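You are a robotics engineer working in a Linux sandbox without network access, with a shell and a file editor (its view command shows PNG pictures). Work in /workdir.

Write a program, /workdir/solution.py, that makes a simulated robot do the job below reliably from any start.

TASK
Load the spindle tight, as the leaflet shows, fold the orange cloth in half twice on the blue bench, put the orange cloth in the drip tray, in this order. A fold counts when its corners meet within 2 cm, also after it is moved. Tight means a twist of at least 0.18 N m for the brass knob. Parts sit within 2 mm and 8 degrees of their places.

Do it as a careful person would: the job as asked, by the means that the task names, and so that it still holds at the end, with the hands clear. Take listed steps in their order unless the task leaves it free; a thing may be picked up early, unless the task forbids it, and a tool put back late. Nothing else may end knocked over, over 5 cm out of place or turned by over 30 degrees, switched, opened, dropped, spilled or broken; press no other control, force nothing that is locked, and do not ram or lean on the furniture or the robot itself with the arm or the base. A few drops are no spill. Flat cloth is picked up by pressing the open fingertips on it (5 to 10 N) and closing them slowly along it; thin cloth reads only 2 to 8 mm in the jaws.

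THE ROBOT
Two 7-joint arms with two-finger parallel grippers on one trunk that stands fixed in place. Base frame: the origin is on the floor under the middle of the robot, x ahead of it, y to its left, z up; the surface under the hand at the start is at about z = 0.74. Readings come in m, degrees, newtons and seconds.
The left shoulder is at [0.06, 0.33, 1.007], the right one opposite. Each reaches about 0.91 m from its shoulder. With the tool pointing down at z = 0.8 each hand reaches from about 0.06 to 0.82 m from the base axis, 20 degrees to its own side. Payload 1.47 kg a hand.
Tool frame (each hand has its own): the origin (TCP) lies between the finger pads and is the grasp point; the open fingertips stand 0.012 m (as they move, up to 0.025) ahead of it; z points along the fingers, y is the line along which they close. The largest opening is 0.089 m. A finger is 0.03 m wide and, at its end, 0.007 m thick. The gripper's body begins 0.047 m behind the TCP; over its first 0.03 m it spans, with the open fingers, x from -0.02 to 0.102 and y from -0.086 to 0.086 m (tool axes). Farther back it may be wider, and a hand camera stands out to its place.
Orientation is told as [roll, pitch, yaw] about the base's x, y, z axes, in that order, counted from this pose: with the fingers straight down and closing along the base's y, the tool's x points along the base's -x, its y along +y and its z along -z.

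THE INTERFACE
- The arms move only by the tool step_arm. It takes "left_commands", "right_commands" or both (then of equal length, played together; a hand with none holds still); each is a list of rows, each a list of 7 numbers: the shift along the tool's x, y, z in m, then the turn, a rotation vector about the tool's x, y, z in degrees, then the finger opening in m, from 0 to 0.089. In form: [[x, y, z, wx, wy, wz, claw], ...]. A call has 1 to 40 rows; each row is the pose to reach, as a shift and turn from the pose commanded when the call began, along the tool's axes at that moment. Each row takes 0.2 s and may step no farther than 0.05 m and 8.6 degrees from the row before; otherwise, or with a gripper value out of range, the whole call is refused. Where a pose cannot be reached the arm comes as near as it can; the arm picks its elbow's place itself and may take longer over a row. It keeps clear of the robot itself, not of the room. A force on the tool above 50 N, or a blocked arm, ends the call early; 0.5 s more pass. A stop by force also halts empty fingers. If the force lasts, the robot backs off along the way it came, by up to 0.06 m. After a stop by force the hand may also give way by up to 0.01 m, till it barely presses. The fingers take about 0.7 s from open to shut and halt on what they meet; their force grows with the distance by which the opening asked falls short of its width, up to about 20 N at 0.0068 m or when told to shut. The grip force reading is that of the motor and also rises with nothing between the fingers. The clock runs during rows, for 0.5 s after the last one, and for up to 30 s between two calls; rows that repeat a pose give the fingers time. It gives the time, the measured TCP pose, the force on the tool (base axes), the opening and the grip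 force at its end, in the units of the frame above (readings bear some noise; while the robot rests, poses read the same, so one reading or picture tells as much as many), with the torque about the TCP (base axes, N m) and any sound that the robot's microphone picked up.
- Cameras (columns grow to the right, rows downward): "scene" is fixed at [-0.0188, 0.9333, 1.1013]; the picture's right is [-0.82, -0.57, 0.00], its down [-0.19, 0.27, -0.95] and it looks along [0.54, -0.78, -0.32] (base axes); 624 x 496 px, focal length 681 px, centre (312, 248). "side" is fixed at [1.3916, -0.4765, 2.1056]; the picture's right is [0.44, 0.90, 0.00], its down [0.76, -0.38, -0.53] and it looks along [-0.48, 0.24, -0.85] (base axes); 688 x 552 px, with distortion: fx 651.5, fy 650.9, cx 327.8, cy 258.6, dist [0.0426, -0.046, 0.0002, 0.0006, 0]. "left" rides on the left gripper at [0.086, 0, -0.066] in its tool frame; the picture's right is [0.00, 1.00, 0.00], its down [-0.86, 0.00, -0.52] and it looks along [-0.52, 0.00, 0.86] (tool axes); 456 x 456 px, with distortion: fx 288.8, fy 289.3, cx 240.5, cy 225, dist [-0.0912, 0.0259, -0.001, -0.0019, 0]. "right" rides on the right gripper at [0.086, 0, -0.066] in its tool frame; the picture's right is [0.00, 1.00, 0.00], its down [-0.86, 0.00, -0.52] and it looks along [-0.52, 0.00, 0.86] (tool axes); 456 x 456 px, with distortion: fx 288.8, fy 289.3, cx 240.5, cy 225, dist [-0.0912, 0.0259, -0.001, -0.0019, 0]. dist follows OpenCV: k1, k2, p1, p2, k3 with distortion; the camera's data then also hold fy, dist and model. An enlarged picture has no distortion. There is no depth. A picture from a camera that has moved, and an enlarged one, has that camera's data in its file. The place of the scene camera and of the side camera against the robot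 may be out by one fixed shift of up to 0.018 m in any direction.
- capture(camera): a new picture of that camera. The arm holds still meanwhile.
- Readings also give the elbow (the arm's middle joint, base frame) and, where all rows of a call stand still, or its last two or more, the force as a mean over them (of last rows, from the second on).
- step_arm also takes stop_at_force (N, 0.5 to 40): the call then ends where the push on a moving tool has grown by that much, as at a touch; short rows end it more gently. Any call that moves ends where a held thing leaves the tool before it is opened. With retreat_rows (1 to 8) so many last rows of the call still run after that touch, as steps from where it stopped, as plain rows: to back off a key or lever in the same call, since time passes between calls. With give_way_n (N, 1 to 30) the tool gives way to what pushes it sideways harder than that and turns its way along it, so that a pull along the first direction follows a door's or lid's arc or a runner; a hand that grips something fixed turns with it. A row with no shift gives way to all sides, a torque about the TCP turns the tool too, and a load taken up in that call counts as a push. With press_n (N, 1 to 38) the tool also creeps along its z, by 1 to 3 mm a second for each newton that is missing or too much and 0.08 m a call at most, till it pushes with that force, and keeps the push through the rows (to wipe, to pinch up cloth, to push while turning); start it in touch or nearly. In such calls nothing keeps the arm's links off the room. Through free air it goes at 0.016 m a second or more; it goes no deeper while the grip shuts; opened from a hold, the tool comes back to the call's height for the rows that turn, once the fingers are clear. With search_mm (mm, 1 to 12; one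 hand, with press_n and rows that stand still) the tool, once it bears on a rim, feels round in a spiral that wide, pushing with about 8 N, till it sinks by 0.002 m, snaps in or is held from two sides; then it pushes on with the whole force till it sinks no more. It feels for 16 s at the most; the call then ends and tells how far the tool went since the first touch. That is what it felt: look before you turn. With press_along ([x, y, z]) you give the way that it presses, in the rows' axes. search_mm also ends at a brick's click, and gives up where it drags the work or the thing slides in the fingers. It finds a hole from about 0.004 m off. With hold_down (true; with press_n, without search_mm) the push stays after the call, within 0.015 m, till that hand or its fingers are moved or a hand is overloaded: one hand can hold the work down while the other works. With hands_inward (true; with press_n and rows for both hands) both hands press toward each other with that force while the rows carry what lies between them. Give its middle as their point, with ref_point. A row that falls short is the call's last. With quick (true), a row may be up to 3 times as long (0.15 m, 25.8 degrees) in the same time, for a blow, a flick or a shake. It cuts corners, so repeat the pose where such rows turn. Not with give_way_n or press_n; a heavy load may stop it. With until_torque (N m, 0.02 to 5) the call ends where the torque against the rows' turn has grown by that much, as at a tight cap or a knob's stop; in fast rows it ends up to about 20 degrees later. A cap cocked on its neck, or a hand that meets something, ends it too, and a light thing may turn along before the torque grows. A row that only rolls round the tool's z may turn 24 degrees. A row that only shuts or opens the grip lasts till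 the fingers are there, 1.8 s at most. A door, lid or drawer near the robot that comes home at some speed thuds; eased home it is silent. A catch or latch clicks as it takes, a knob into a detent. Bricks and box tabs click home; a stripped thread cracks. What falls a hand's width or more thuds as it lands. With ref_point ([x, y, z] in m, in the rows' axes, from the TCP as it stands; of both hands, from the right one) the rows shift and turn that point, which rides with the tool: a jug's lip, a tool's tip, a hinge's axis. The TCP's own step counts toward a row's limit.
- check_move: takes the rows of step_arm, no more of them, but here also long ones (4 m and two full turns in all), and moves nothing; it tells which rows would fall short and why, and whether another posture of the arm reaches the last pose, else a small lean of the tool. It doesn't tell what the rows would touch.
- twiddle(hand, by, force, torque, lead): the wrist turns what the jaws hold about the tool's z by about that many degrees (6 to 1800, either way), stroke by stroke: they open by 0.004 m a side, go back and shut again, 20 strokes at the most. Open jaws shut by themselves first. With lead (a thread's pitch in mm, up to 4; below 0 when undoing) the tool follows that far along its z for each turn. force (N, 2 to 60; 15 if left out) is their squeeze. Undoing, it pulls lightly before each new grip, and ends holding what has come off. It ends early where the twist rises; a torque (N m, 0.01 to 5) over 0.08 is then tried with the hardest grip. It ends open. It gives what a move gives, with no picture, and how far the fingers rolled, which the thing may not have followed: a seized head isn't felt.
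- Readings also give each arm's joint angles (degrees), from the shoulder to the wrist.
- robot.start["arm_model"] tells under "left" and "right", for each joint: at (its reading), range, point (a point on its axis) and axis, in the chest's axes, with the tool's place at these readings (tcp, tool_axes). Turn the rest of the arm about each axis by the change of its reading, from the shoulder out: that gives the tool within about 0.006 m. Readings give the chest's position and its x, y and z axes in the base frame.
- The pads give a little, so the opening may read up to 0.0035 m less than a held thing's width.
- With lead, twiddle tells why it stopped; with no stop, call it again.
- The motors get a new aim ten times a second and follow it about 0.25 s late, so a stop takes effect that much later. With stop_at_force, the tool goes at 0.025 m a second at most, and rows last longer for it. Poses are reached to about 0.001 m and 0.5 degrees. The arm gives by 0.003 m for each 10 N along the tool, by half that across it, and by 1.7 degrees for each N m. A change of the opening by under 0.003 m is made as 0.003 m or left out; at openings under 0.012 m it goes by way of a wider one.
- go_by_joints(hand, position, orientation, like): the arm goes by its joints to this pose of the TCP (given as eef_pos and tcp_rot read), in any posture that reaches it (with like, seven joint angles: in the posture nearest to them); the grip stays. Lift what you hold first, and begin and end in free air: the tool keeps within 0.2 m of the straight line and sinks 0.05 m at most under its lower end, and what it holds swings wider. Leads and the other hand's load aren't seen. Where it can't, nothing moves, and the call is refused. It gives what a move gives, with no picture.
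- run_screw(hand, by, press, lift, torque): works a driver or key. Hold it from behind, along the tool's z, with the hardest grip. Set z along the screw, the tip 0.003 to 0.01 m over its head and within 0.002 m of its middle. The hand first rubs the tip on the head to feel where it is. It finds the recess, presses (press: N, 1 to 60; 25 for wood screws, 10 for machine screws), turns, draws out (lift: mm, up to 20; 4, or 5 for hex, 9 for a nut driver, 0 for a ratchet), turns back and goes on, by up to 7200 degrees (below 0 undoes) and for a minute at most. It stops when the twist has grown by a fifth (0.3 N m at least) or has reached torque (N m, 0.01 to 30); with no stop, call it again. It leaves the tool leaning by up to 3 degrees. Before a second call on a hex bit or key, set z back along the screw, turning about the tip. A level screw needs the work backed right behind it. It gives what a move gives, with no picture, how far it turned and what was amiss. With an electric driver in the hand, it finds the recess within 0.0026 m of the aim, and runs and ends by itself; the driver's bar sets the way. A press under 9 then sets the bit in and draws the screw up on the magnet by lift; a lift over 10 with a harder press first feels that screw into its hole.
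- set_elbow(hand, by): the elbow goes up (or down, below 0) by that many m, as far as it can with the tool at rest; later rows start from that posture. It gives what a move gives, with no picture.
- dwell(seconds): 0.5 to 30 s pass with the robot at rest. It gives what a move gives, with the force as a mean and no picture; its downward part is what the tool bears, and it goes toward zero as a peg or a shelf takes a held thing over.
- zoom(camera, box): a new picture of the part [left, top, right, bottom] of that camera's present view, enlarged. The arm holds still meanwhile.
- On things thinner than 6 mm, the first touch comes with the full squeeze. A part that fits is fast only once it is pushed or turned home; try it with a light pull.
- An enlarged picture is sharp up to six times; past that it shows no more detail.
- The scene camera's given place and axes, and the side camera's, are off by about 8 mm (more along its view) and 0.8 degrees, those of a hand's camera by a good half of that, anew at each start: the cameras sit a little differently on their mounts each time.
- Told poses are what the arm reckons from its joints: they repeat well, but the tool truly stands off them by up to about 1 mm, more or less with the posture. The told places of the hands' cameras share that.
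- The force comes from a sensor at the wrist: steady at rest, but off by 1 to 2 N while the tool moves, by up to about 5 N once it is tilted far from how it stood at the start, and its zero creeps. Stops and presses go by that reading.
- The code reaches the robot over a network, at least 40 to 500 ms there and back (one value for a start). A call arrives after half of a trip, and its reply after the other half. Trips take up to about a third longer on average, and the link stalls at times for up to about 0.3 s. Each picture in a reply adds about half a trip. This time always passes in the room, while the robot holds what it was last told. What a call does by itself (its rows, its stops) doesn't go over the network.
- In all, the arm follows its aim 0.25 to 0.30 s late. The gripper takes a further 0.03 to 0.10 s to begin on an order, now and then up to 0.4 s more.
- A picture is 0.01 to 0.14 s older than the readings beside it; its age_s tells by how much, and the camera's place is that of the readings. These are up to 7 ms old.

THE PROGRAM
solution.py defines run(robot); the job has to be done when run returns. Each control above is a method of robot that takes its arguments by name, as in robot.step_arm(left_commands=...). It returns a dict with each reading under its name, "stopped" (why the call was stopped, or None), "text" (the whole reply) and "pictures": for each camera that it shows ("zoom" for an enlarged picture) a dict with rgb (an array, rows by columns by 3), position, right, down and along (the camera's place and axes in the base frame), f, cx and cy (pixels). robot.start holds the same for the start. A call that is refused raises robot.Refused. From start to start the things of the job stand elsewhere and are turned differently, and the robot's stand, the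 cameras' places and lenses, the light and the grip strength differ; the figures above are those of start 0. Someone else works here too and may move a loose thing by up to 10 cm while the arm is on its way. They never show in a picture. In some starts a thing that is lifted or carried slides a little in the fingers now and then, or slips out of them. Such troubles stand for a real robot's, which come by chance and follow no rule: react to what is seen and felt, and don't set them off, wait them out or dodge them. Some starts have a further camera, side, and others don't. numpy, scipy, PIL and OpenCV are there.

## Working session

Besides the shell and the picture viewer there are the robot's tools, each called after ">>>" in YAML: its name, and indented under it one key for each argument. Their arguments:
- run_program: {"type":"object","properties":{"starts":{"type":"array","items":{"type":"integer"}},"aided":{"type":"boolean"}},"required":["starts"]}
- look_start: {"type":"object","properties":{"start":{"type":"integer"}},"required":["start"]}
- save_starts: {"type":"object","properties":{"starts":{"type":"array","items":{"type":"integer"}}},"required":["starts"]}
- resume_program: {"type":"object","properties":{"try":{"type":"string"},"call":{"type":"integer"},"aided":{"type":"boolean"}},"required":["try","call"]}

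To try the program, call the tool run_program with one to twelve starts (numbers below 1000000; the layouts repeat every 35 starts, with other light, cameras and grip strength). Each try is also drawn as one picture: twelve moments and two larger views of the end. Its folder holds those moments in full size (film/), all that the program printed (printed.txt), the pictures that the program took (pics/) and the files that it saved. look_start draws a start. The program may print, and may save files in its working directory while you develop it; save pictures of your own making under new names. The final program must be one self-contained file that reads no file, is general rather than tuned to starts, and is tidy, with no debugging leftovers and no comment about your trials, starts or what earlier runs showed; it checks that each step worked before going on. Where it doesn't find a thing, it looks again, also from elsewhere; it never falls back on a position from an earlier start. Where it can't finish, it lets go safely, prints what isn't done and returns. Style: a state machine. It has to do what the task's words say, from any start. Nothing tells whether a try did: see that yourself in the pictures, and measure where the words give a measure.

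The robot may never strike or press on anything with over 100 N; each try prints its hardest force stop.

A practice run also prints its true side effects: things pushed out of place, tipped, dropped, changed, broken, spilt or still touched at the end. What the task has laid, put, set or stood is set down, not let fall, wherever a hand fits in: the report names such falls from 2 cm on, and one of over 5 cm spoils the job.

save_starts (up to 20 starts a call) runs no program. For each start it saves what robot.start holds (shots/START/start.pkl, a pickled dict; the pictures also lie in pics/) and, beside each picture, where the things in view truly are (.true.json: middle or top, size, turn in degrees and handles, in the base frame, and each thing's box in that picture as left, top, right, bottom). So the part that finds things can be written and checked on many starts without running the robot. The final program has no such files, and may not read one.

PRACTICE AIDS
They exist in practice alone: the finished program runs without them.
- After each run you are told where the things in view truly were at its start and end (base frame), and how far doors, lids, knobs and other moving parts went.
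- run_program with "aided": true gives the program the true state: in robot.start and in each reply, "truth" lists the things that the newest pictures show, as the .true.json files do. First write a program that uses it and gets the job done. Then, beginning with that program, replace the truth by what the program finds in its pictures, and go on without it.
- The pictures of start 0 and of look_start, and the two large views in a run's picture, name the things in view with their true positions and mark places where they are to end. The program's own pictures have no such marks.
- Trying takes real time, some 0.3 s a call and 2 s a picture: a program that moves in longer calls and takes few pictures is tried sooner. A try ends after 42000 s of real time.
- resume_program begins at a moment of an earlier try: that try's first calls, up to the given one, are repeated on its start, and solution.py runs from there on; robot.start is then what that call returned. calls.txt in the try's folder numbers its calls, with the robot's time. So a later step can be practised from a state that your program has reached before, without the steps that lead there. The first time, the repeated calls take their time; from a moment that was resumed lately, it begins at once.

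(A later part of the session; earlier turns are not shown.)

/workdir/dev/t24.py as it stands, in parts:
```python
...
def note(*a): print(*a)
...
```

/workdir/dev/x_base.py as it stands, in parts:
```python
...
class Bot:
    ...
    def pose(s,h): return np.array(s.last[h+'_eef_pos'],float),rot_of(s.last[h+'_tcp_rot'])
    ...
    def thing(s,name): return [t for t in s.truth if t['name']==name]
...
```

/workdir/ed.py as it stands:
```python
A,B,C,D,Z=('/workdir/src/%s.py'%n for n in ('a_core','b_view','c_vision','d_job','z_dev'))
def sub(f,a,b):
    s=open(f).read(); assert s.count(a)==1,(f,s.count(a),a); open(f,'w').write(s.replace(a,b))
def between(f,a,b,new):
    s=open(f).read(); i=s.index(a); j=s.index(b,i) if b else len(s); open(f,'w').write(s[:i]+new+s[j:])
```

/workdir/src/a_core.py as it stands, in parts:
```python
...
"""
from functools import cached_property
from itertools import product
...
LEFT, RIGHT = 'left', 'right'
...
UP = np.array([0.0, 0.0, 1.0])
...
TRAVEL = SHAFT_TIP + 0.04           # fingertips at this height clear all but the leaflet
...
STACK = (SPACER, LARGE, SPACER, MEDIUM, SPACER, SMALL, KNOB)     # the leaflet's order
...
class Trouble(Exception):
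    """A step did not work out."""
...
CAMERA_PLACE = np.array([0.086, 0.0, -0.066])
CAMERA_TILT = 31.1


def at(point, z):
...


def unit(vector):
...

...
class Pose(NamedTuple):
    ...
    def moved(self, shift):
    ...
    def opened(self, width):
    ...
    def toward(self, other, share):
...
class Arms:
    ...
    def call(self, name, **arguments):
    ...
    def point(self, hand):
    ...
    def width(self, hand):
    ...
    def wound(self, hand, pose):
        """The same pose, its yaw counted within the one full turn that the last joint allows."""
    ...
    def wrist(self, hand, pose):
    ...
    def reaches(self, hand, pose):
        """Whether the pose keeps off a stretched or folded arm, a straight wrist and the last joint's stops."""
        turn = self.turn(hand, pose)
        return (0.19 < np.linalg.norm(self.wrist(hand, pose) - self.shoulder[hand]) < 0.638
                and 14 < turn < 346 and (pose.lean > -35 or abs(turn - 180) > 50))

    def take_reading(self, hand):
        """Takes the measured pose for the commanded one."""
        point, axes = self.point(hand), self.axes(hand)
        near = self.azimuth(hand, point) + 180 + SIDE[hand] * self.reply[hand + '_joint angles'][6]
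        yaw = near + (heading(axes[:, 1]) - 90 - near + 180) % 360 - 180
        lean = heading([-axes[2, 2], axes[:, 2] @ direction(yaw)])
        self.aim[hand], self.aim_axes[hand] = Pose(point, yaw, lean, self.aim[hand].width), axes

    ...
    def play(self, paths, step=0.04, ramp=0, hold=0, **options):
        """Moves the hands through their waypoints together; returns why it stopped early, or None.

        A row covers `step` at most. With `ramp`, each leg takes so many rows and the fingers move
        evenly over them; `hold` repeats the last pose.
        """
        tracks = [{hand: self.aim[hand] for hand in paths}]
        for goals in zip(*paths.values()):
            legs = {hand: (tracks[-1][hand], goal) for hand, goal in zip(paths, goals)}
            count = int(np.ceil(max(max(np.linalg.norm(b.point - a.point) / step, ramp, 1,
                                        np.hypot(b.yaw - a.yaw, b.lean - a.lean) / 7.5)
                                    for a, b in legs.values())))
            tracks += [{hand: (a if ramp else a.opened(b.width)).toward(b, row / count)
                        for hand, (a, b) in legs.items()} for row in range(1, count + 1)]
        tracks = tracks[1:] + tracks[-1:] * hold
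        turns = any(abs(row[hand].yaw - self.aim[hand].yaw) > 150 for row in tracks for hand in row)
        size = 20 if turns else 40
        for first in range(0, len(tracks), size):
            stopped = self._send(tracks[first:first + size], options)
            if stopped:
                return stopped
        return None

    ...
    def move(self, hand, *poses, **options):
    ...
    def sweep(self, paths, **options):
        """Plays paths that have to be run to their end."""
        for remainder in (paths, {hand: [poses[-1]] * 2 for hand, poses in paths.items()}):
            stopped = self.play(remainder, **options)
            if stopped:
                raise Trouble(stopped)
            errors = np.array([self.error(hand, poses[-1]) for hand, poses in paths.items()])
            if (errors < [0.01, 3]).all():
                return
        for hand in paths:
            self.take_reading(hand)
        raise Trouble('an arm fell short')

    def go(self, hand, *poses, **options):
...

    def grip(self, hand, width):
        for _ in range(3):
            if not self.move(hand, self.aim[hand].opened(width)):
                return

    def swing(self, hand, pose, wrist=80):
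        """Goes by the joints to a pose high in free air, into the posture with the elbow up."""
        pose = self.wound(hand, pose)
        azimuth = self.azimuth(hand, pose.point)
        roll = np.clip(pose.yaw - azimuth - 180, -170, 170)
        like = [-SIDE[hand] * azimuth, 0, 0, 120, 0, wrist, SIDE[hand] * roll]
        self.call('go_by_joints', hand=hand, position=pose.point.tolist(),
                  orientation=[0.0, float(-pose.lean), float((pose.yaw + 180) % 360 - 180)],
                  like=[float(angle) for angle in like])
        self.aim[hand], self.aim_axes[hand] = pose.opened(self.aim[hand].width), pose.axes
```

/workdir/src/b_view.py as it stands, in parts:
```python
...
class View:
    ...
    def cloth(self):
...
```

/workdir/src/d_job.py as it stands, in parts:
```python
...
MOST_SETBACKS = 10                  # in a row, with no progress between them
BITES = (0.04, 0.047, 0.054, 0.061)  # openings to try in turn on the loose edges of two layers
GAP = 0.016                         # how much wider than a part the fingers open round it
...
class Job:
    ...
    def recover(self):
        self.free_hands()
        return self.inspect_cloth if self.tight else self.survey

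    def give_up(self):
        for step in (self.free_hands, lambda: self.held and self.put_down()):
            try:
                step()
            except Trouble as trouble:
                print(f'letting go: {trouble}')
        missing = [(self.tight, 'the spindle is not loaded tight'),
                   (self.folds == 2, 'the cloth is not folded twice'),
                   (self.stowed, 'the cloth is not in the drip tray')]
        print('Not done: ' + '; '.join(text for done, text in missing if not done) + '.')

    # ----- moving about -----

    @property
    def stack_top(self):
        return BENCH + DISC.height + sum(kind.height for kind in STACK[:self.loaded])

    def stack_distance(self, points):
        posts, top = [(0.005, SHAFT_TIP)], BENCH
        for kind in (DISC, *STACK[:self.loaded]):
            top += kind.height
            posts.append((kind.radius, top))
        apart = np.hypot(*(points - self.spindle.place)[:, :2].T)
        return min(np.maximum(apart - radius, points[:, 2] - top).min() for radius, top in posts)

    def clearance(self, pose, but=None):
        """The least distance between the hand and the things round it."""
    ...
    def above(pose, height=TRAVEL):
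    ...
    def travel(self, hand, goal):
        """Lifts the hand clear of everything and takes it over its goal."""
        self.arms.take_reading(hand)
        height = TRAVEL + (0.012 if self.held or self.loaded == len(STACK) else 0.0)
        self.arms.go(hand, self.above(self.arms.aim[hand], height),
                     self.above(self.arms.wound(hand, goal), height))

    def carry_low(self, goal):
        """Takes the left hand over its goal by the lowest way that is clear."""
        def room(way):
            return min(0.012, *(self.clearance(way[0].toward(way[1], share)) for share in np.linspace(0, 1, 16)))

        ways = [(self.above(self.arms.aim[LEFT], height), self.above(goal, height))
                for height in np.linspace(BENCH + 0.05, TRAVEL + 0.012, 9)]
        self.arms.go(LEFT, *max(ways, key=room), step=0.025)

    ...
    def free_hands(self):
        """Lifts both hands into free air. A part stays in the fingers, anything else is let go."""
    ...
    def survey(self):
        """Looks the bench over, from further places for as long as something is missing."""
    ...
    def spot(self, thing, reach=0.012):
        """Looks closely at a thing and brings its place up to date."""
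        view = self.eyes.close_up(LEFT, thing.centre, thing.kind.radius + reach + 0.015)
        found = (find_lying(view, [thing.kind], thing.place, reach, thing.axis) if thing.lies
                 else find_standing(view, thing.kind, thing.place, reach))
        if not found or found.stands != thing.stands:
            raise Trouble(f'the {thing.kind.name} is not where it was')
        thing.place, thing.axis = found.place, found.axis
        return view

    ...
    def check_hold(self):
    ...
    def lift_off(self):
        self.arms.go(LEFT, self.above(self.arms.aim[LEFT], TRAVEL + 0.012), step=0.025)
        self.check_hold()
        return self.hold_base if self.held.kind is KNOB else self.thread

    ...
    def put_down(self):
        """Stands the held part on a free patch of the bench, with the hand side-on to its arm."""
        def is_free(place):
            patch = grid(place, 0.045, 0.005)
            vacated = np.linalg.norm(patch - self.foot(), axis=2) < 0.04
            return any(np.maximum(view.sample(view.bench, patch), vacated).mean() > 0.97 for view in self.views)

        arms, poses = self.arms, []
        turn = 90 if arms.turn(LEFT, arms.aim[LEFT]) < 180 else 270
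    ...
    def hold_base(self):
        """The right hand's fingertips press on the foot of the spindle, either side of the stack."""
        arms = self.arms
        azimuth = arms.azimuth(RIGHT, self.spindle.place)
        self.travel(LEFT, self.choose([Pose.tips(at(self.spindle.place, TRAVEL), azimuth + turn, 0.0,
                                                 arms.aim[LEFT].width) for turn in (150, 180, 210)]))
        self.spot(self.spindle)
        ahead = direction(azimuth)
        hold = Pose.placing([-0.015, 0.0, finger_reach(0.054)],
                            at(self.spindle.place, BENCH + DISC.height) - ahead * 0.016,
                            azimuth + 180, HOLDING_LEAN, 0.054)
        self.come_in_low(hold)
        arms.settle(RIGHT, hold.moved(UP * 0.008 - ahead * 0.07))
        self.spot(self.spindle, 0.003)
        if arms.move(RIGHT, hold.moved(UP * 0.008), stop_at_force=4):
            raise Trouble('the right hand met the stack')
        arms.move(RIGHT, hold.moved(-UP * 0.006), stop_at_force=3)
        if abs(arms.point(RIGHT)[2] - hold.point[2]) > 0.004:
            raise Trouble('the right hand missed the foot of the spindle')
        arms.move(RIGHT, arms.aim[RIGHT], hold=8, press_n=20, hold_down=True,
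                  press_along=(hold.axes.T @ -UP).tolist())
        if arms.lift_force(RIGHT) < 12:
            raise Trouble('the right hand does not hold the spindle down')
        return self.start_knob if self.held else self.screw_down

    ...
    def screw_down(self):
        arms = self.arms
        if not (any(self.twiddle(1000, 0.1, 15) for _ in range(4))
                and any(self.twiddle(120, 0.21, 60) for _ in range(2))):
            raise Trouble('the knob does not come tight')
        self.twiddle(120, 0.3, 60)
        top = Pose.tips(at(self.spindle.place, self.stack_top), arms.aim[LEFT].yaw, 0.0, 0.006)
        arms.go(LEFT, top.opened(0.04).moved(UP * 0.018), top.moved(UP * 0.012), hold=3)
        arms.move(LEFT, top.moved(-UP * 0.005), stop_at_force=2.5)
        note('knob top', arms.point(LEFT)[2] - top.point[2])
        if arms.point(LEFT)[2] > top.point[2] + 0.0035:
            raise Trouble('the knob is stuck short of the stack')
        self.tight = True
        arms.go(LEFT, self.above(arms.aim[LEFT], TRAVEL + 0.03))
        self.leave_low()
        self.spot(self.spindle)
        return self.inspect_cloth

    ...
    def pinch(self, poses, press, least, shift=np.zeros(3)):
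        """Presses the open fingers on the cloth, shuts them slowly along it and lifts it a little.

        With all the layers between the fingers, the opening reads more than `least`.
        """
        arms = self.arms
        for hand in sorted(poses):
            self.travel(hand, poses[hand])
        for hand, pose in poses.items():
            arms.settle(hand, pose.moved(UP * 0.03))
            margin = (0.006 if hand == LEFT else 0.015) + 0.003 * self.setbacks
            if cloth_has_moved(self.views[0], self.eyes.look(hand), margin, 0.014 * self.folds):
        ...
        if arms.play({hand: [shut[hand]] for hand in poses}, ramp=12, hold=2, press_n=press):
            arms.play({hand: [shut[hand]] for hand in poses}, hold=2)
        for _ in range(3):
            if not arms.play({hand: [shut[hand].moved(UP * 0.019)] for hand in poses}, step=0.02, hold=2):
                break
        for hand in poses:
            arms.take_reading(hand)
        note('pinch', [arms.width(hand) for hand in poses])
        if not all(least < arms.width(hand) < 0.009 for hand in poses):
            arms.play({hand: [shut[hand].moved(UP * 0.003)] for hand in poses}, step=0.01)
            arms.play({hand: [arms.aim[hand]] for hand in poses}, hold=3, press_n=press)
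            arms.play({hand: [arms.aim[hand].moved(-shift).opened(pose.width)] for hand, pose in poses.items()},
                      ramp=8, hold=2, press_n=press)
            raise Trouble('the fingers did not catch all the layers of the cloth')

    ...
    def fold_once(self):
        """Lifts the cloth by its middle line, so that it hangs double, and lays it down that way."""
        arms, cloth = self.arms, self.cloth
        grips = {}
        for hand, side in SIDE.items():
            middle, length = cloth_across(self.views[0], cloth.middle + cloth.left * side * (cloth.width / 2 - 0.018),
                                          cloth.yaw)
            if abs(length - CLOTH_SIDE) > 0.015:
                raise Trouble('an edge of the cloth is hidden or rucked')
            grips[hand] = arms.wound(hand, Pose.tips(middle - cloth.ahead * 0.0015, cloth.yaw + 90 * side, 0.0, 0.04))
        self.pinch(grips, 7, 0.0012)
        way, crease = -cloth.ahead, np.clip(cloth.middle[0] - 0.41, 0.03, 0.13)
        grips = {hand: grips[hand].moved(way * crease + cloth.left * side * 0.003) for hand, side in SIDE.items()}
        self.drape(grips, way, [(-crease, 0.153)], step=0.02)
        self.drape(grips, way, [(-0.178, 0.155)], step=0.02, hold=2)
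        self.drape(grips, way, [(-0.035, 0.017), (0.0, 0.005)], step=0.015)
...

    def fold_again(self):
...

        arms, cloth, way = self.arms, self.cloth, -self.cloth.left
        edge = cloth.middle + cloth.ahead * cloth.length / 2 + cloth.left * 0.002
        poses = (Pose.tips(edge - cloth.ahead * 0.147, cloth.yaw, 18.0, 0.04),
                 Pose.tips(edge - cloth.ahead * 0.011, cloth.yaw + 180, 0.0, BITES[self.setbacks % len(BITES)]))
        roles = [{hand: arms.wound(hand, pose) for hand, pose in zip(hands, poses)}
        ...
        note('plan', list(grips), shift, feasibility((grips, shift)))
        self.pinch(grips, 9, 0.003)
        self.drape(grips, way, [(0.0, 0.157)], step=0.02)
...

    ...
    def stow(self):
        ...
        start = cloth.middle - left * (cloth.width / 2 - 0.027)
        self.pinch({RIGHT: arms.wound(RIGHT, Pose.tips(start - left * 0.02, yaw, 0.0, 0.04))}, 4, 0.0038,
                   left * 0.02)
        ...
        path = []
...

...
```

```bash
cd /workdir; python3 - <<'E'
from ed import *
sub(A, """            if stopped:
                raise Trouble(stopped)
            errors""", """            if stopped and ('held thing' not in stopped or any(f'{hand} hand' in stopped for hand in paths)):
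                raise Trouble(stopped)
            errors""")
sub(A, '''        """Plays paths that have to be run to their end."""''', '''        """Plays paths that have to be run to their end, whatever a resting hand says of its grip."""''')
sub(A, """    def take_reading(self, hand):""", """    def drawn_in(self, hand, pose):
        \"\"\"The pose, brought toward the shoulder as far as it takes to keep the arm from stretching.\"\"\"
        out = self.wrist(hand, pose) - self.shoulder[hand]
        return pose.moved(-unit(at(out, 0.0)) * max(0.0, np.linalg.norm(out) - LONGEST_REACH))

    def take_reading(self, hand):""")
sub(A, "self.shoulder[hand]) < 0.638", "self.shoulder[hand]) < LONGEST_REACH")
sub(A, "CAMERA_TILT = 31.1\n", "CAMERA_TILT = 31.1\nLONGEST_REACH = 0.638               # from the shoulder to the wrist\n")
sub(A, """    def grip(self, hand, width):""", """    def touch_down(self, hand, pose):
        \"\"\"Goes down till it touches; tells whether that is at the pose. An early stop is tried again.\"\"\"
        for _ in range(3):
            self.move(hand, pose.moved(-UP * 0.006), stop_at_force=3)
            if self.point(hand)[2] < pose.point[2] + 0.0035:
                break
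        return abs(self.point(hand)[2] - pose.point[2]) < 0.0035

    def grip(self, hand, width):""")
between(A, "        self.call('go_by_joints'", "@@END@@", "") if False else None
s = open(A).read(); i = s.index("        self.call('go_by_joints'")
s = s[:i] + """        for goal in (pose, pose.moved(UP * 0.04), pose.moved(UP * 0.08)):
            with suppress(Trouble):
                self.call('go_by_joints', hand=hand, position=goal.point.tolist(),
                          orientation=[0.0, float(-goal.lean), float((goal.yaw + 180) % 360 - 180)],
                          like=[float(angle) for angle in like])
                self.aim[hand], self.aim_axes[hand] = goal.opened(self.aim[hand].width), goal.axes
                return
        raise Trouble(f'the {hand} arm finds no way round')
"""
s = s.replace("from functools import", "from contextlib import suppress\nfrom functools import")
open(A, 'w').write(s)

sub(D, """        self.free_hands()
        return self.inspect_cloth if self.tight else self.survey
""", """        self.free_hands()
        if self.held and self.views:
            return self.put_down
        return self.inspect_cloth if self.tight else self.survey
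""")
sub(D, "for step in (self.free_hands, lambda: self.held and self.put_down()):", "for step in (self.free_hands, lambda: self.held and self.survey(), lambda: self.held and self.put_down()):")
sub(D, """        height = TRAVEL + (0.012 if self.held or self.loaded == len(STACK) else 0.0)
        self.arms.go(hand, self.above(self.arms.aim[hand], height),
                     self.above(self.arms.wound(hand, goal), height))
""", """        height = TRAVEL + (0.012 if self.loaded == len(STACK) else -0.012 if self.held else 0.0)
        start, end = self.above(self.arms.aim[hand], height), self.above(self.arms.wound(hand, goal), height)
        way = [self.arms.drawn_in(hand, start.toward(end, share)) for share in (0.2, 0.4, 0.6, 0.8)]
        self.arms.go(hand, start, *way, end, step=CARRYING_STEP if self.held and hand == LEFT else 0.04)
""")
sub(D, "BITES = (0.04, 0.047, 0.054, 0.061)  # openings to try in turn on the loose edges of two layers",
       "BITES = (0.05, 0.057, 0.043, 0.064)  # openings to try in turn on the loose edges of two layers\nCARRYING_STEP = 0.022               # per row")
sub(D, "self.arms.go(LEFT, *max(ways, key=room), step=0.025)", "self.arms.go(LEFT, *max(ways, key=room), step=CARRYING_STEP)")
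sub(D, "self.arms.go(LEFT, self.above(self.arms.aim[LEFT], TRAVEL + 0.012), step=0.025)\n        self.check_hold()", "self.arms.go(LEFT, self.above(self.arms.aim[LEFT], TRAVEL - 0.012), step=CARRYING_STEP)\n        self.check_hold()")
sub(D, """            raise Trouble(f'the {thing.kind.name} is not where it was')""", """            self.views = []
            raise Trouble(f'the {thing.kind.name} is not where it was')""")
sub(D, "mean() > 0.97 for view in self.views)\n\n        arms, poses = self.arms, []", "mean() > 0.97 for view in views)\n\n        arms, poses, views, self.views = self.arms, [], self.views, []")
sub(D, """        arms.move(RIGHT, hold.moved(-UP * 0.006), stop_at_force=3)
        if abs(arms.point(RIGHT)[2] - hold.point[2]) > 0.004:
""", """        if not arms.touch_down(RIGHT, hold):
""")
sub(D, """        arms.move(LEFT, top.moved(-UP * 0.005), stop_at_force=2.5)
        note('knob top', arms.point(LEFT)[2] - top.point[2])
        if arms.point(LEFT)[2] > top.point[2] + 0.0035:
            raise Trouble('the knob is stuck short of the stack')
""", """        if not arms.touch_down(LEFT, top):
            raise Trouble('the knob is stuck short of the stack')
        note('knob top', arms.point(LEFT)[2] - top.point[2])
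""")
sub(D, "With all the layers between the fingers, the opening reads more than `least`.", "With all the layers between the fingers, each hand's opening reads more than its `least`.")
sub(D, "if not all(least < arms.width(hand) < 0.009 for hand in poses):", "if not all(thinnest < arms.width(hand) < 0.009 for hand, thinnest in zip(poses, least)):")
sub(D, "self.pinch(grips, 7, 0.0012)", "self.pinch(grips, 7, (0.0012, 0.0012))")
sub(D, "self.pinch(grips, 9, 0.003)", "self.pinch(grips, 9, (0.0028, 0.0038 if self.setbacks < 2 else 0.003))")
sub(D, "0.0, 0.04))}, 4, 0.0038,", "0.0, 0.04))}, 4, [0.0038],")
sub(D, "cloth.length / 2 + cloth.left * 0.002", "cloth.length / 2 + cloth.left * 0.004")
sub(D, "edge - cloth.ahead * 0.011,", "edge - cloth.ahead * 0.013,")
E
grep -h "r 1 {'stop_at_force': 3}" runs/05[05]_*/trace.txt | awk '{print $10}' | tr '\n' ' '; echo; grep -h "r [0-9]* {'stop_at_force': 4}" runs/05[05]_*/trace.txt | awk '{print $10}' | tr '\n' ' '; grep -n "TRAVEL" src/d_job.py | cut -c1-170
```

```text
0.7717] 0.7711] 0.7711] 0.771] 0.7713] 0.7713] 0.7714] 0.7703] 0.7706] 0.7709] 0.7713] 0.7711] 0.7708] 0.7711] 0.7707] 0.7786] 0.7714] 0.7719] 0.7705] 0.7713] 0.7718] 0.7713] 0.7708] 0.7709] 
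0.7792] 0.7797] 0.7792] 0.7798] 0.7802] 0.7794] 0.7798] 0.779] 0.7807] 0.7791] 0.7798] 0.7797] 0.78] 0.779] 0.7792] 0.7792] 0.7788] 0.7786] 0.779] 0.7794] 0.7796] 0.7787] 0.7789] 0.7799] 121:    def above(pose, height=TRAVEL):
128:        height = TRAVEL + (0.012 if self.loaded == len(STACK) else -0.012 if self.held else 0.0)
139:                for height in np.linspace(BENCH + 0.05, TRAVEL + 0.012, 9)]
177:                arms.move(hand, self.above(arms.aim[hand], TRAVEL + 0.012), step=0.02)
266:            return (poses(thing, TRAVEL, ((70, 0.0), (180, -0.06), (180, 0.06), (290, 0.0))),
378:        self.arms.go(LEFT, self.above(self.arms.aim[LEFT], TRAVEL - 0.012), step=CARRYING_STEP)
480:        self.travel(LEFT, self.choose([Pose.tips(at(self.spindle.place, TRAVEL), azimuth + turn, 0.0,
556:        arms.go(LEFT, self.above(arms.aim[LEFT], TRAVEL + 0.03))
```

```bash
cd /workdir; python3 - <<'E'
from ed import *
between(D, "        height = TRAVEL + (0.012 if self.loaded", "    def carry_low", """        start, end = (self.above(pose, self.headroom) for pose in (self.arms.aim[hand], self.arms.wound(hand, goal)))
        way = [self.arms.drawn_in(hand, start.toward(end, share)).opened(end.width) for share in (0.2, 0.4, 0.6, 0.8)]
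        self.arms.go(hand, start, *way, end, step=CARRYING_STEP if self.held and hand == LEFT else 0.04)

""")
sub(D, "    def stack_distance(self, points):", '''    @property
    def headroom(self):
        """The height at which the fingertips travel; a part is carried no higher than it has to be."""
        return TRAVEL - 0.012 if self.held else TRAVEL + 0.012 * (self.loaded == len(STACK))

    def stack_distance(self, points):''')
sub(D, "self.above(self.arms.aim[LEFT], TRAVEL - 0.012), step=CARRYING_STEP)", "self.above(self.arms.aim[LEFT], self.headroom), step=CARRYING_STEP)")
E
sed -n 128,140p src/d_job.py; ./bld a_core b_view c_vision d_job z_dev; time ./mall; ./mk3 28 slip7lietilt@60 | tail -12
```

```text
        return pose.moved(UP * max(0.0, height - tips[2]))

    def travel(self, hand, goal):
        """Lifts the hand clear of everything and takes it over its goal."""
        self.arms.take_reading(hand)
        start, end = (self.above(pose, self.headroom) for pose in (self.arms.aim[hand], self.arms.wound(hand, goal)))
        way = [self.arms.drawn_in(hand, start.toward(end, share)).opened(end.width) for share in (0.2, 0.4, 0.6, 0.8)]
        self.arms.go(hand, start, *way, end, step=CARRYING_STEP if self.held and hand == LEFT else 0.04)

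    def carry_low(self, goal):
        """Takes the left hand over its goal by the lowest way that is clear."""
        def room(way):
            return min(0.012, *(self.clearance(way[0].toward(way[1], share)) for share in np.linspace(0, 1, 16)))
0 0p l 0.0 6 OK;|1 0p l 0.0 6 OK;|2 0p l 0.0 6 OK;|3 0p l 0.0 6 OK;|4 0p l 0.0 6 OK;|5 0p l 0.0 6 OK;|6 0p l 0.0 6 OK;|7 0p l 0.0 6 OK;|8 0p l 0.0 6 OK;|9 0p l 0.0 6 OK;|10 0p l 0.0 6 OK;|11 0p l 0.0 6 OK;|12 0p l 0.0 6 OK;|13 0p l 0.0 6 OK;|14 0p l 0.0 6 OK;|15 0p l 0.0 6 OK;|16 0p l 0.0 6 OK;|17 0p l 0.0 6 OK;|18 0p l 0.0 6 OK;|19 0p l 0.0 6 OK;|20 0p l 0.0 6 OK;|21 0p l 0.0 6 OK;|22 0p l 0.0 6 OK;|23 0p l 0.0 6 OK;|24 0p l 0.0 6 OK;|25 1p l 0.0 6 OK;|26 0p l 0.0 6 OK;|27 0p l 0.0 6 OK;|28 1p l 0.0 6 OK;|29 0p l 0.0 6 OK;|30 0p l 0.0 6 OK;|31 0p l 0.0 6 OK;|32 0p l 0.0 6 OK;|33 0p l 0.0 6 OK;|34 0p l 0.0 6 OK;|28 slip7lietilt@60 1p OK;
real	3m12.927s
user	6m6.455s
sys	0m7.012s
```

>>> run_program:
  starts: [74,75,76,85,98,69,97,96,71,77,93,90]
  aided: true

```text
start 74: the program ran to its end; ended at 608 s after 298 calls; force stops 0; side effects: none; picture: runs/056_start74/film.png
truly, at the start (base frame, m): dipping spindle middle [0.346, 0.17, 0.795], turned 110.0 degrees; white spacer middle [0.237, 0.098, 0.747], turned -141.0 degrees; large stator middle [0.476, 0.114, 0.75], turned -16.0 degrees; white spacer middle [0.404, 0.028, 0.747], turned -97.0 degrees; medium stator middle [0.463, 0.275, 0.748], turned -55.0 degrees; white spacer middle [0.546, 0.055, 0.747], turned -29.0 degrees; small stator middle [0.283, 0.263, 0.747], turned -148.0 degrees; brass knob middle [0.47, 0.214, 0.751], turned 57.0 degrees; orange cloth middle [0.379, -0.179, 0.741], its own corners [[0.224, -0.042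, 0.741], [0.237, -0.33, 0.741], [0.535, -0.316, 0.741], [0.518, -0.033, 0.741]], 100% lying open; blue bench top [0.55, -0.15, 0.74], turned -90.0 degrees; drip tray top [0.43, -0.535, 0.744], turned -71.0 degrees; leaflet middle [0.738, 0.141, 0.873], turned -87.0 degrees
truly, at the end (base frame, m): dipping spindle middle [0.35, 0.171, 0.795], turned 109.0 degrees; white spacer middle [0.35, 0.171, 0.755], turned -139.0 degrees; large stator middle [0.35, 0.171, 0.772], turned -19.0 degrees; white spacer middle [0.35, 0.171, 0.789], turned -95.0 degrees; medium stator middle [0.35, 0.172, 0.804], turned -52.0 degrees; white spacer middle [0.35, 0.172, 0.82], turned -23.0 degrees; small stator middle [0.35, 0.172, 0.834], turned -146.0 degrees; brass knob middle [0.35, 0.171, 0.853], turned 5.0 degrees; orange cloth middle [0.43, -0.539, 0.748], its own corners [[0.465, -0.445, 0.748], [0.461, -0.447, 0.746], [0.467, -0.452, 0.745], [0.479, -0.457, 0.75]], 27% lying open; blue bench top [0.55, -0.15, 0.74], turned -90.0 degrees; drip tray top [0.43, -0.535, 0.744], turned -71.0 degrees; drip tray middle [0.43, -0.535, 0.75], turned -71.0 degrees

start 75: the program ran to its end; ended at 706 s after 324 calls; force stops 0; side effects: none; picture: runs/056_start75/film.png
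truly, at the start (base frame, m): dipping spindle middle [0.577, 0.259, 0.795], turned 7.0 degrees; white spacer middle [0.473, 0.278, 0.747], turned 150.0 degrees; large stator middle [0.429, 0.468, 0.75], turned 31.0 degrees; white spacer middle [0.363, 0.306, 0.747], turned -1.0 degrees; medium stator middle [0.432, 0.383, 0.748], turned 133.0 degrees; white spacer middle [0.358, 0.399, 0.747], turned -119.0 degrees; small stator middle [0.407, 0.241, 0.747], turned -174.0 degrees; brass knob middle [0.492, 0.223, 0.751], turned 26.0 degrees; orange cloth middle [0.503, 0.008, 0.741], its own corners [[0.334, 0.128, 0.741], [0.379, -0.157, 0.741], [0.673, -0.111, 0.741], [0.625, 0.168, 0.741]], 100% lying open; blue bench top [0.6, 0.05, 0.74], turned -90.0 degrees; drip tray top [0.492, -0.326, 0.744], turned -83.0 degrees; leaflet middle [0.758, 0.318, 0.873], turned -94.0 degrees; drip tray middle [0.492, -0.326, 0.75], turned -83.0 degrees
truly, at the end (base frame, m): dipping spindle middle [0.581, 0.264, 0.795], turned 15.0 degrees; white spacer middle [0.581, 0.264, 0.755], turned -101.0 degrees; large stator middle [0.581, 0.264, 0.772], turned 37.0 degrees; white spacer middle [0.581, 0.264, 0.789], turned 7.0 degrees; medium stator middle [0.581, 0.264, 0.804], turned 135.0 degrees; white spacer middle [0.581, 0.264, 0.82], turned -114.0 degrees; small stator middle [0.581, 0.264, 0.834], turned -168.0 degrees; brass knob middle [0.581, 0.264, 0.853], turned -174.0 degrees; orange cloth middle [0.493, -0.329, 0.747], its own corners [[0.553, -0.249, 0.748], [0.551, -0.249, 0.746], [0.555, -0.257, 0.745], [0.551, -0.253, 0.75]], 26% lying open; blue bench top [0.6, 0.05, 0.74], turned -90.0 degrees; drip tray top [0.492, -0.326, 0.744], turned -83.0 degrees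; drip tray middle [0.492, -0.326, 0.75], turned -83.0 degrees

start 76: the program ran to its end; ended at 868 s after 392 calls; force stops 0; side effects: none; picture: runs/056_start76/film.png
truly, at the start (base frame, m): dipping spindle middle [0.567, 0.241, 0.795], turned -108.0 degrees; white spacer middle [0.503, 0.314, 0.747], turned -100.0 degrees; large stator middle [0.381, 0.224, 0.75], turned 113.0 degrees; white spacer middle [0.552, 0.125, 0.747], turned 135.0 degrees; medium stator middle [0.252, 0.237, 0.748], turned 24.0 degrees; white spacer middle [0.386, 0.381, 0.747], turned 119.0 degrees; small stator middle [0.315, 0.12, 0.747], turned -103.0 degrees; brass knob middle [0.238, 0.103, 0.751], turned -131.0 degrees; orange cloth middle [0.42, -0.07, 0.741], its own corners [[0.285, 0.088, 0.741], [0.259, -0.2, 0.741], [0.555, -0.227, 0.741], [0.578, 0.056, 0.741]], 100% lying open; blue bench top [0.55, -0.05, 0.74], turned -90.0 degrees; drip tray top [0.507, -0.365, 0.744], turned -86.0 degrees; drip tray middle [0.507, -0.365, 0.75], turned -86.0 degrees; leaflet middle [0.754, 0.255, 0.873], turned -97.0 degrees
truly, at the end (base frame, m): dipping spindle middle [0.572, 0.245, 0.795], turned -111.0 degrees; white spacer middle [0.572, 0.245, 0.755], turned -99.0 degrees; large stator middle [0.572, 0.245, 0.772], turned 110.0 degrees; white spacer middle [0.572, 0.245, 0.789], turned 131.0 degrees; medium stator middle [0.572, 0.245, 0.804], turned 18.0 degrees; white spacer middle [0.572, 0.245, 0.82], turned 108.0 degrees; small stator middle [0.572, 0.245, 0.834], turned -97.0 degrees; brass knob middle [0.572, 0.245, 0.853], turned -34.0 degrees; orange cloth middle [0.516, -0.37, 0.748], its own corners [[0.577, -0.29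, 0.748], [0.575, -0.29, 0.746], [0.577, -0.294, 0.745], [0.594, -0.322, 0.75]], 26% lying open; blue bench top [0.55, -0.05, 0.74], turned -90.0 degrees; drip tray top [0.507, -0.365, 0.744], turned -86.0 degrees; drip tray middle [0.507, -0.365, 0.75], turned -86.0 degrees

start 85: the program ran to its end; ended at 729 s after 363 calls; force stops 0; side effects: none; picture: runs/056_start85/film.png
truly, at the start (base frame, m): dipping spindle middle [0.559, 0.096, 0.795], turned 179.0 degrees; white spacer middle [0.393, 0.26, 0.747], turned 70.0 degrees; large stator middle [0.366, 0.156, 0.75], turned 93.0 degrees; white spacer middle [0.462, 0.141, 0.747], turned 101.0 degrees; medium stator middle [0.538, 0.182, 0.748], turned -24.0 degrees; white spacer middle [0.331, 0.084, 0.747], turned 163.0 degrees; small stator middle [0.365, 0.435, 0.747], turned 136.0 degrees; brass knob middle [0.626, 0.305, 0.751], turned -167.0 degrees; orange cloth middle [0.518, -0.112, 0.741], its own corners [[0.349, 0.008, 0.741], [0.394, -0.278, 0.741], [0.688, -0.231, 0.741], [0.641, 0.048, 0.741]], 100% lying open; blue bench top [0.6, -0.1, 0.74], turned -90.0 degrees; drip tray top [0.561, -0.468, 0.744], turned -122.0 degrees; drip tray middle [0.561, -0.468, 0.75], turned -122.0 degrees; leaflet middle [0.796, 0.205, 0.873], turned -90.0 degrees
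truly, at the end (base frame, m): dipping spindle middle [0.564, 0.1, 0.795], turned 180.0 degrees; white spacer middle [0.564, 0.1, 0.82], turned 64.0 degrees; large stator middle [0.564, 0.1, 0.772], turned 91.0 degrees; white spacer middle [0.564, 0.1, 0.755], turned -165.0 degrees; medium stator middle [0.564, 0.1, 0.804], turned -27.0 degrees; white spacer middle [0.564, 0.1, 0.789], turned 153.0 degrees; small stator middle [0.564, 0.1, 0.834], turned 128.0 degrees; brass knob middle [0.564, 0.1, 0.853], turned -54.0 degrees; orange cloth middle [0.557, -0.466, 0.748], its own corners [[0.654, -0.433, 0.748], [0.649, -0.433, 0.747], [0.647, -0.439, 0.745], [0.652, -0.447, 0.75]], 27% lying open; blue bench top [0.6, -0.1, 0.74], turned -90.0 degrees; drip tray top [0.561, -0.468, 0.744], turned -122.0 degrees; drip tray middle [0.561, -0.468, 0.75], turned -122.0 degrees

start 98: the program ran to its end; ended at 821 s after 361 calls; force stops 0; side effects: none; picture: runs/056_start98/film.png
truly, at the start (base frame, m): dipping spindle middle [0.468, 0.16, 0.795], turned -137.0 degrees; white spacer middle [0.455, 0.373, 0.747], turned -92.0 degrees; large stator middle [0.364, 0.342, 0.75], turned -133.0 degrees; white spacer middle [0.392, 0.241, 0.747], turned 40.0 degrees; medium stator middle [0.563, 0.316, 0.748], turned -68.0 degrees; white spacer middle [0.253, 0.128, 0.747], turned 50.0 degrees; small stator middle [0.566, 0.452, 0.747], turned -155.0 degrees; brass knob middle [0.27, 0.24, 0.751], turned -23.0 degrees; orange cloth middle [0.426, -0.094, 0.741], its own corners [[0.264, 0.036, 0.741], [0.291, -0.252, 0.741], [0.588, -0.224, 0.741], [0.558, 0.058, 0.741]], 100% lying open; blue bench top [0.55, -0.05, 0.74], turned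 -90.0 degrees; drip tray top [0.461, -0.418, 0.744], turned -124.0 degrees; leaflet middle [0.719, 0.276, 0.873], turned -87.0 degrees; drip tray middle [0.461, -0.418, 0.75], turned -124.0 degrees
truly, at the end (base frame, m): dipping spindle middle [0.468, 0.16, 0.795], turned -135.0 degrees; white spacer middle [0.469, 0.16, 0.789], turned -91.0 degrees; large stator middle [0.468, 0.16, 0.772], turned -132.0 degrees; white spacer middle [0.469, 0.16, 0.755], turned 41.0 degrees; medium stator middle [0.469, 0.16, 0.804], turned 27.0 degrees; white spacer middle [0.468, 0.159, 0.82], turned 42.0 degrees; small stator middle [0.468, 0.159, 0.834], turned -155.0 degrees; brass knob middle [0.468, 0.16, 0.853], turned -133.0 degrees; orange cloth middle [0.452, -0.425, 0.748], its own corners [[0.55, -0.393, 0.748], [0.547, -0.393, 0.746], [0.545, -0.401, 0.745], [0.544, -0.428, 0.75]], 27% lying open; blue bench top [0.55, -0.05, 0.74], turned -90.0 degrees; drip tray top [0.461, -0.418, 0.744], turned -124.0 degrees; drip tray middle [0.461, -0.418, 0.75], turned -124.0 degrees

start 69: the program ran to its end; ended at 648 s after 310 calls; force stops 0; side effects: none; picture: runs/056_start69/film.png
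truly, at the start (base frame, m): dipping spindle middle [0.431, 0.261, 0.795], turned -48.0 degrees; white spacer middle [0.605, 0.191, 0.747], turned -63.0 degrees; large stator middle [0.618, 0.25, 0.75], turned 170.0 degrees; white spacer middle [0.348, 0.228, 0.747], turned 137.0 degrees; medium stator middle [0.495, 0.386, 0.748], turned -151.0 degrees; white spacer middle [0.471, 0.136, 0.747], turned -30.0 degrees; small stator middle [0.398, 0.147, 0.747], turned 155.0 degrees; brass knob middle [0.608, 0.146, 0.751], turned -106.0 degrees; orange cloth middle [0.49, -0.078, 0.741], its own corners [[0.329, 0.052, 0.741], [0.355, -0.235, 0.741], [0.652, -0.208, 0.741], [0.623, 0.075, 0.741]], 100% lying open; blue bench top [0.65, -0.05, 0.74], turned -90.0 degrees; drip tray top [0.59, -0.376, 0.744], turned -72.0 degrees; drip tray middle [0.59, -0.376, 0.75], turned -72.0 degrees
truly, at the end (base frame, m): dipping spindle middle [0.433, 0.264, 0.795], turned -38.0 degrees; white spacer middle [0.433, 0.265, 0.82], turned -59.0 degrees; large stator middle [0.433, 0.264, 0.772], turned -79.0 degrees; white spacer middle [0.433, 0.264, 0.755], turned 148.0 degrees; medium stator middle [0.433, 0.264, 0.804], turned -146.0 degrees; white spacer middle [0.433, 0.265, 0.789], turned -19.0 degrees; small stator middle [0.433, 0.265, 0.834], turned 152.0 degrees; brass knob middle [0.433, 0.264, 0.853], turned 0.0 degrees; orange cloth middle [0.588, -0.378, 0.748], its own corners [[0.633, -0.288, 0.749], [0.626, -0.289, 0.747], [0.631, -0.295, 0.745], [0.634, -0.292, 0.75]], 27% lying open; blue bench top [0.65, -0.05, 0.74], turned -90.0 degrees; drip tray top [0.59, -0.376, 0.744], turned -72.0 degrees; drip tray middle [0.59, -0.376, 0.75], turned -72.0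 degrees

start 97: the program ran to its end; ended at 1256 s after 589 calls; force stops 0; side effects: none; picture: runs/056_start97/film.png
truly, at the start (base frame, m): dipping spindle middle [0.676, 0.163, 0.795], turned 7.0 degrees; white spacer middle [0.591, 0.142, 0.747], turned -60.0 degrees; large stator middle [0.395, 0.397, 0.75], turned 116.0 degrees; white spacer middle [0.487, 0.371, 0.747], turned 74.0 degrees; medium stator middle [0.407, 0.284, 0.748], turned -122.0 degrees; white spacer middle [0.391, 0.164, 0.747], turned -64.0 degrees; small stator middle [0.727, 0.354, 0.747], turned -7.0 degrees; brass knob middle [0.552, 0.256, 0.751], turned -96.0 degrees; orange cloth middle [0.469, -0.026, 0.741], its own corners [[0.315, 0.113, 0.741], [0.325, -0.175, 0.741], [0.623, -0.165, 0.741], [0.61, 0.118, 0.741]], 100% lying open; blue bench top [0.65, -0.05, 0.74], turned -90.0 degrees; drip tray top [0.472, -0.414, 0.744], turned -72.0 degrees; drip tray middle [0.472, -0.414, 0.75], turned -72.0 degrees
truly, at the end (base frame, m): dipping spindle middle [0.681, 0.164, 0.795], turned 7.0 degrees; white spacer middle [0.681, 0.164, 0.755], turned -61.0 degrees; large stator middle [0.681, 0.164, 0.772], turned 111.0 degrees; white spacer middle [0.681, 0.164, 0.789], turned 73.0 degrees; medium stator middle [0.681, 0.164, 0.804], turned -125.0 degrees; white spacer middle [0.681, 0.164, 0.82], turned -64.0 degrees; small stator middle [0.68, 0.164, 0.834], turned -8.0 degrees; brass knob middle [0.681, 0.164, 0.853], turned -172.0 degrees; orange cloth middle [0.478, -0.427, 0.748], its own corners [[0.515, -0.33, 0.748], [0.515, -0.331, 0.747], [0.515, -0.335, 0.745], [0.534, -0.371, 0.751]], 26% lying open; blue bench top [0.65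, -0.05, 0.74], turned -90.0 degrees; drip tray top [0.472, -0.414, 0.744], turned -72.0 degrees; drip tray middle [0.472, -0.414, 0.75], turned -72.0 degrees

start 96: the program ran to its end; ended at 649 s after 303 calls; force stops 0; side effects: none; picture: runs/056_start96/film.png
truly, at the start (base frame, m): dipping spindle middle [0.593, 0.109, 0.795], turned -146.0 degrees; white spacer middle [0.559, 0.201, 0.747], turned 96.0 degrees; large stator middle [0.471, 0.25, 0.75], turned -134.0 degrees; white spacer middle [0.48, 0.145, 0.747], turned -62.0 degrees; medium stator middle [0.63, 0.276, 0.748], turned -77.0 degrees; white spacer middle [0.401, 0.242, 0.747], turned 39.0 degrees; small stator middle [0.402, 0.151, 0.747], turned 98.0 degrees; brass knob middle [0.351, 0.421, 0.751], turned -159.0 degrees; orange cloth middle [0.502, -0.145, 0.741], its own corners [[0.347, -0.007, 0.741], [0.36, -0.296, 0.741], [0.658, -0.282, 0.741], [0.641, 0.001, 0.741]], 100% lying open; blue bench top [0.6, -0.1, 0.74], turned -90.0 degrees; drip tray top [0.414, -0.419, 0.744], turned -97.0 degrees; leaflet middle [0.798, 0.203, 0.873], turned -84.0 degrees; drip tray middle [0.414, -0.419, 0.75], turned -97.0 degrees
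truly, at the end (base frame, m): dipping spindle middle [0.594, 0.11, 0.795], turned -145.0 degrees; white spacer middle [0.594, 0.11, 0.755], turned 95.0 degrees; large stator middle [0.595, 0.11, 0.772], turned -134.0 degrees; white spacer middle [0.595, 0.11, 0.789], turned -61.0 degrees; medium stator middle [0.595, 0.11, 0.804], turned 10.0 degrees; white spacer middle [0.594, 0.11, 0.82], turned 40.0 degrees; small stator middle [0.594, 0.11, 0.834], turned 98.0 degrees; brass knob middle [0.594, 0.11, 0.853], turned -16.0 degrees; orange cloth middle [0.415, -0.419, 0.748], its own corners [[0.494, -0.355, 0.747], [0.487, -0.354, 0.746], [0.49, -0.362, 0.745], [0.494, -0.362, 0.75]], 27% lying open; blue bench top [0.6, -0.1, 0.74], turned -90.0 degrees; drip tray top [0.414, -0.419, 0.744], turned -97.0 degrees; drip tray middle [0.414, -0.419, 0.75], turned -97.0 degrees

start 71: the program ran to its end; ended at 702 s after 359 calls; force stops 0; side effects: none; picture: runs/056_start71/film.png
truly, at the start (base frame, m): dipping spindle middle [0.522, 0.353, 0.795], turned 2.0 degrees; white spacer middle [0.336, 0.17, 0.747], turned -94.0 degrees; large stator middle [0.546, 0.117, 0.75], turned 91.0 degrees; white spacer middle [0.568, 0.232, 0.747], turned -135.0 degrees; medium stator middle [0.338, 0.302, 0.748], turned 107.0 degrees; white spacer middle [0.568, 0.186, 0.747], turned 140.0 degrees; small stator middle [0.482, 0.198, 0.747], turned -11.0 degrees; brass knob middle [0.38, 0.07, 0.751], turned -130.0 degrees; orange cloth middle [0.428, -0.146, 0.741], its own corners [[0.296, 0.014, 0.741], [0.265, -0.273, 0.741], [0.561, -0.305, 0.741], [0.588, -0.023, 0.741]], 100% lying open; blue bench top [0.55, -0.1, 0.74], turned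 -90.0 degrees; drip tray top [0.444, -0.431, 0.744], turned -88.0 degrees
truly, at the end (base frame, m): dipping spindle middle [0.524, 0.357, 0.795], turned 2.0 degrees; white spacer middle [0.523, 0.356, 0.82], turned -94.0 degrees; large stator middle [0.523, 0.357, 0.772], turned 90.0 degrees; white spacer middle [0.524, 0.357, 0.755], turned -134.0 degrees; medium stator middle [0.524, 0.357, 0.804], turned -23.0 degrees; white spacer middle [0.524, 0.357, 0.789], turned 141.0 degrees; small stator middle [0.524, 0.357, 0.834], turned -115.0 degrees; brass knob middle [0.524, 0.357, 0.853], turned 137.0 degrees; orange cloth middle [0.45, -0.434, 0.748], its own corners [[0.519, -0.362, 0.747], [0.513, -0.361, 0.746], [0.516, -0.368, 0.745], [0.52, -0.368, 0.75]], 26% lying open; blue bench top [0.55, -0.1, 0.74], turned -90.0 degrees; drip tray top [0.444, -0.431, 0.744], turned -88.0 degrees; drip tray middle [0.444, -0.431, 0.75], turned -88.0 degrees

start 77: the program ran to its end; ended at 640 s after 329 calls; force stops 0; side effects: none; picture: runs/056_start77/film.png
truly, at the start (base frame, m): dipping spindle middle [0.499, 0.163, 0.795], turned -7.0 degrees; white spacer middle [0.421, 0.426, 0.747], turned -90.0 degrees; large stator middle [0.613, 0.157, 0.75], turned -47.0 degrees; white spacer middle [0.367, 0.436, 0.747], turned -107.0 degrees; medium stator middle [0.432, 0.353, 0.748], turned 52.0 degrees; white spacer middle [0.553, 0.239, 0.747], turned -25.0 degrees; small stator middle [0.504, 0.276, 0.747], turned -84.0 degrees; brass knob middle [0.339, 0.141, 0.751], turned -92.0 degrees; orange cloth middle [0.542, -0.066, 0.741], its own corners [[0.383, 0.067, 0.741], [0.404, -0.221, 0.741], [0.701, -0.199,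 0.741], [0.677, 0.083, 0.741]], 100% lying open; blue bench top [0.65, -0.05, 0.74], turned -90.0 degrees; drip tray top [0.496, -0.378, 0.744], turned -91.0 degrees; drip tray middle [0.496, -0.378, 0.75], turned -91.0 degrees
truly, at the end (base frame, m): dipping spindle middle [0.501, 0.164, 0.795], turned -7.0 degrees; white spacer middle [0.501, 0.165, 0.789], turned -38.0 degrees; large stator middle [0.501, 0.165, 0.772], turned -45.0 degrees; white spacer middle [0.501, 0.164, 0.82], turned -104.0 degrees; medium stator middle [0.501, 0.165, 0.804], turned 53.0 degrees; white spacer middle [0.501, 0.165, 0.755], turned -26.0 degrees; small stator middle [0.501, 0.165, 0.834], turned -83.0 degrees; brass knob middle [0.501, 0.164, 0.853], turned 143.0 degrees; orange cloth middle [0.497, -0.384, 0.748], its own corners [[0.557, -0.302, 0.748], [0.555, -0.303, 0.747], [0.556, -0.308, 0.745], [0.579, -0.338, 0.748]], 28% lying open; blue bench top [0.65, -0.05, 0.74], turned -90.0 degrees; drip tray top [0.496, -0.378, 0.744], turned -91.0 degrees; drip tray middle [0.496, -0.378, 0.75], turned -91.0 degrees

start 93: the program ran to its end; ended at 1105 s after 468 calls; force stops 0; side effects: none; picture: runs/056_start93/film.png
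truly, at the start (base frame, m): dipping spindle middle [0.645, 0.112, 0.795], turned 99.0 degrees; white spacer middle [0.386, 0.349, 0.747], turned 74.0 degrees; large stator middle [0.577, 0.354, 0.75], turned 148.0 degrees; white spacer middle [0.498, 0.267, 0.747], turned 19.0 degrees; medium stator middle [0.423, 0.247, 0.748], turned -44.0 degrees; white spacer middle [0.669, 0.215, 0.747], turned -99.0 degrees; small stator middle [0.563, 0.24, 0.747], turned 79.0 degrees; brass knob middle [0.47, 0.158, 0.751], turned 51.0 degrees; orange cloth middle [0.584, -0.124, 0.741], its own corners [[0.427, 0.012, 0.741], [0.444, -0.277, 0.741], [0.741, -0.259, 0.741], [0.722, 0.024, 0.741]], 100% lying open; blue bench top [0.7, -0.1, 0.74], turned -90.0 degrees; drip tray top [0.632, -0.451, 0.744], turned -78.0 degrees
truly, at the end (base frame, m): dipping spindle middle [0.646, 0.117, 0.795], turned 100.0 degrees; white spacer middle [0.646, 0.117, 0.82], turned 75.0 degrees; large stator middle [0.646, 0.117, 0.772], turned 149.0 degrees; white spacer middle [0.646, 0.117, 0.789], turned 21.0 degrees; medium stator middle [0.646, 0.117, 0.804], turned -42.0 degrees; white spacer middle [0.646, 0.117, 0.755], turned -97.0 degrees; small stator middle [0.646, 0.117, 0.834], turned 81.0 degrees; brass knob middle [0.646, 0.117, 0.853], turned 37.0 degrees; orange cloth middle [0.64, -0.456, 0.748], its own corners [[0.683, -0.367, 0.749], [0.693, -0.368, 0.747], [0.697, -0.372, 0.745], [0.699, -0.39, 0.751]], 26% lying open; blue bench top [0.7, -0.1, 0.74], turned -90.0 degrees; drip tray top [0.632, -0.451, 0.744], turned -78.0 degrees; drip tray middle [0.632, -0.451, 0.75], turned -78.0 degrees

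start 90: the program ran to its end; ended at 642 s after 305 calls; force stops 0; side effects: none; picture: runs/056_start90/film.png
truly, at the start (base frame, m): dipping spindle middle [0.682, 0.153, 0.795], turned -80.0 degrees; white spacer middle [0.337, 0.172, 0.747], turned -120.0 degrees; large stator middle [0.591, 0.235, 0.75], turned 23.0 degrees; white spacer middle [0.541, 0.46, 0.747], turned 130.0 degrees; medium stator middle [0.485, 0.159, 0.748], turned -96.0 degrees; white spacer middle [0.401, 0.308, 0.747], turned 27.0 degrees; small stator middle [0.488, 0.284, 0.747], turned 22.0 degrees; brass knob middle [0.416, 0.426, 0.751], turned -52.0 degrees; orange cloth middle [0.504, -0.062, 0.741], its own corners [[0.331, 0.053, 0.741], [0.385, -0.231, 0.741], [0.677, -0.176, 0.741], [0.622, 0.102, 0.741]], 100% lying open; blue bench top [0.65, -0.05, 0.74], turned -90.0 degrees; drip tray top [0.613, -0.353, 0.744], turned -77.0 degrees; drip tray middle [0.613, -0.353, 0.75], turned -77.0 degrees
truly, at the end (base frame, m): dipping spindle middle [0.687, 0.156, 0.795], turned -82.0 degrees; white spacer middle [0.687, 0.156, 0.82], turned -123.0 degrees; large stator middle [0.687, 0.156, 0.772], turned 20.0 degrees; white spacer middle [0.687, 0.157, 0.789], turned 127.0 degrees; medium stator middle [0.687, 0.157, 0.804], turned -99.0 degrees; white spacer middle [0.687, 0.157, 0.755], turned 105.0 degrees; small stator middle [0.687, 0.157, 0.834], turned 127.0 degrees; brass knob middle [0.687, 0.156, 0.853], turned 107.0 degrees; orange cloth middle [0.619, -0.362, 0.748], its own corners [[0.666, -0.272, 0.748], [0.664, -0.273, 0.746], [0.668, -0.279, 0.745], [0.681, -0.294, 0.75]], 27% lying open; blue bench top [0.65, -0.05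, 0.74], turned -90.0 degrees; drip tray top [0.613, -0.353, 0.744], turned -77.0 degrees; drip tray middle [0.613, -0.353, 0.75], turned -77.0 degrees
```

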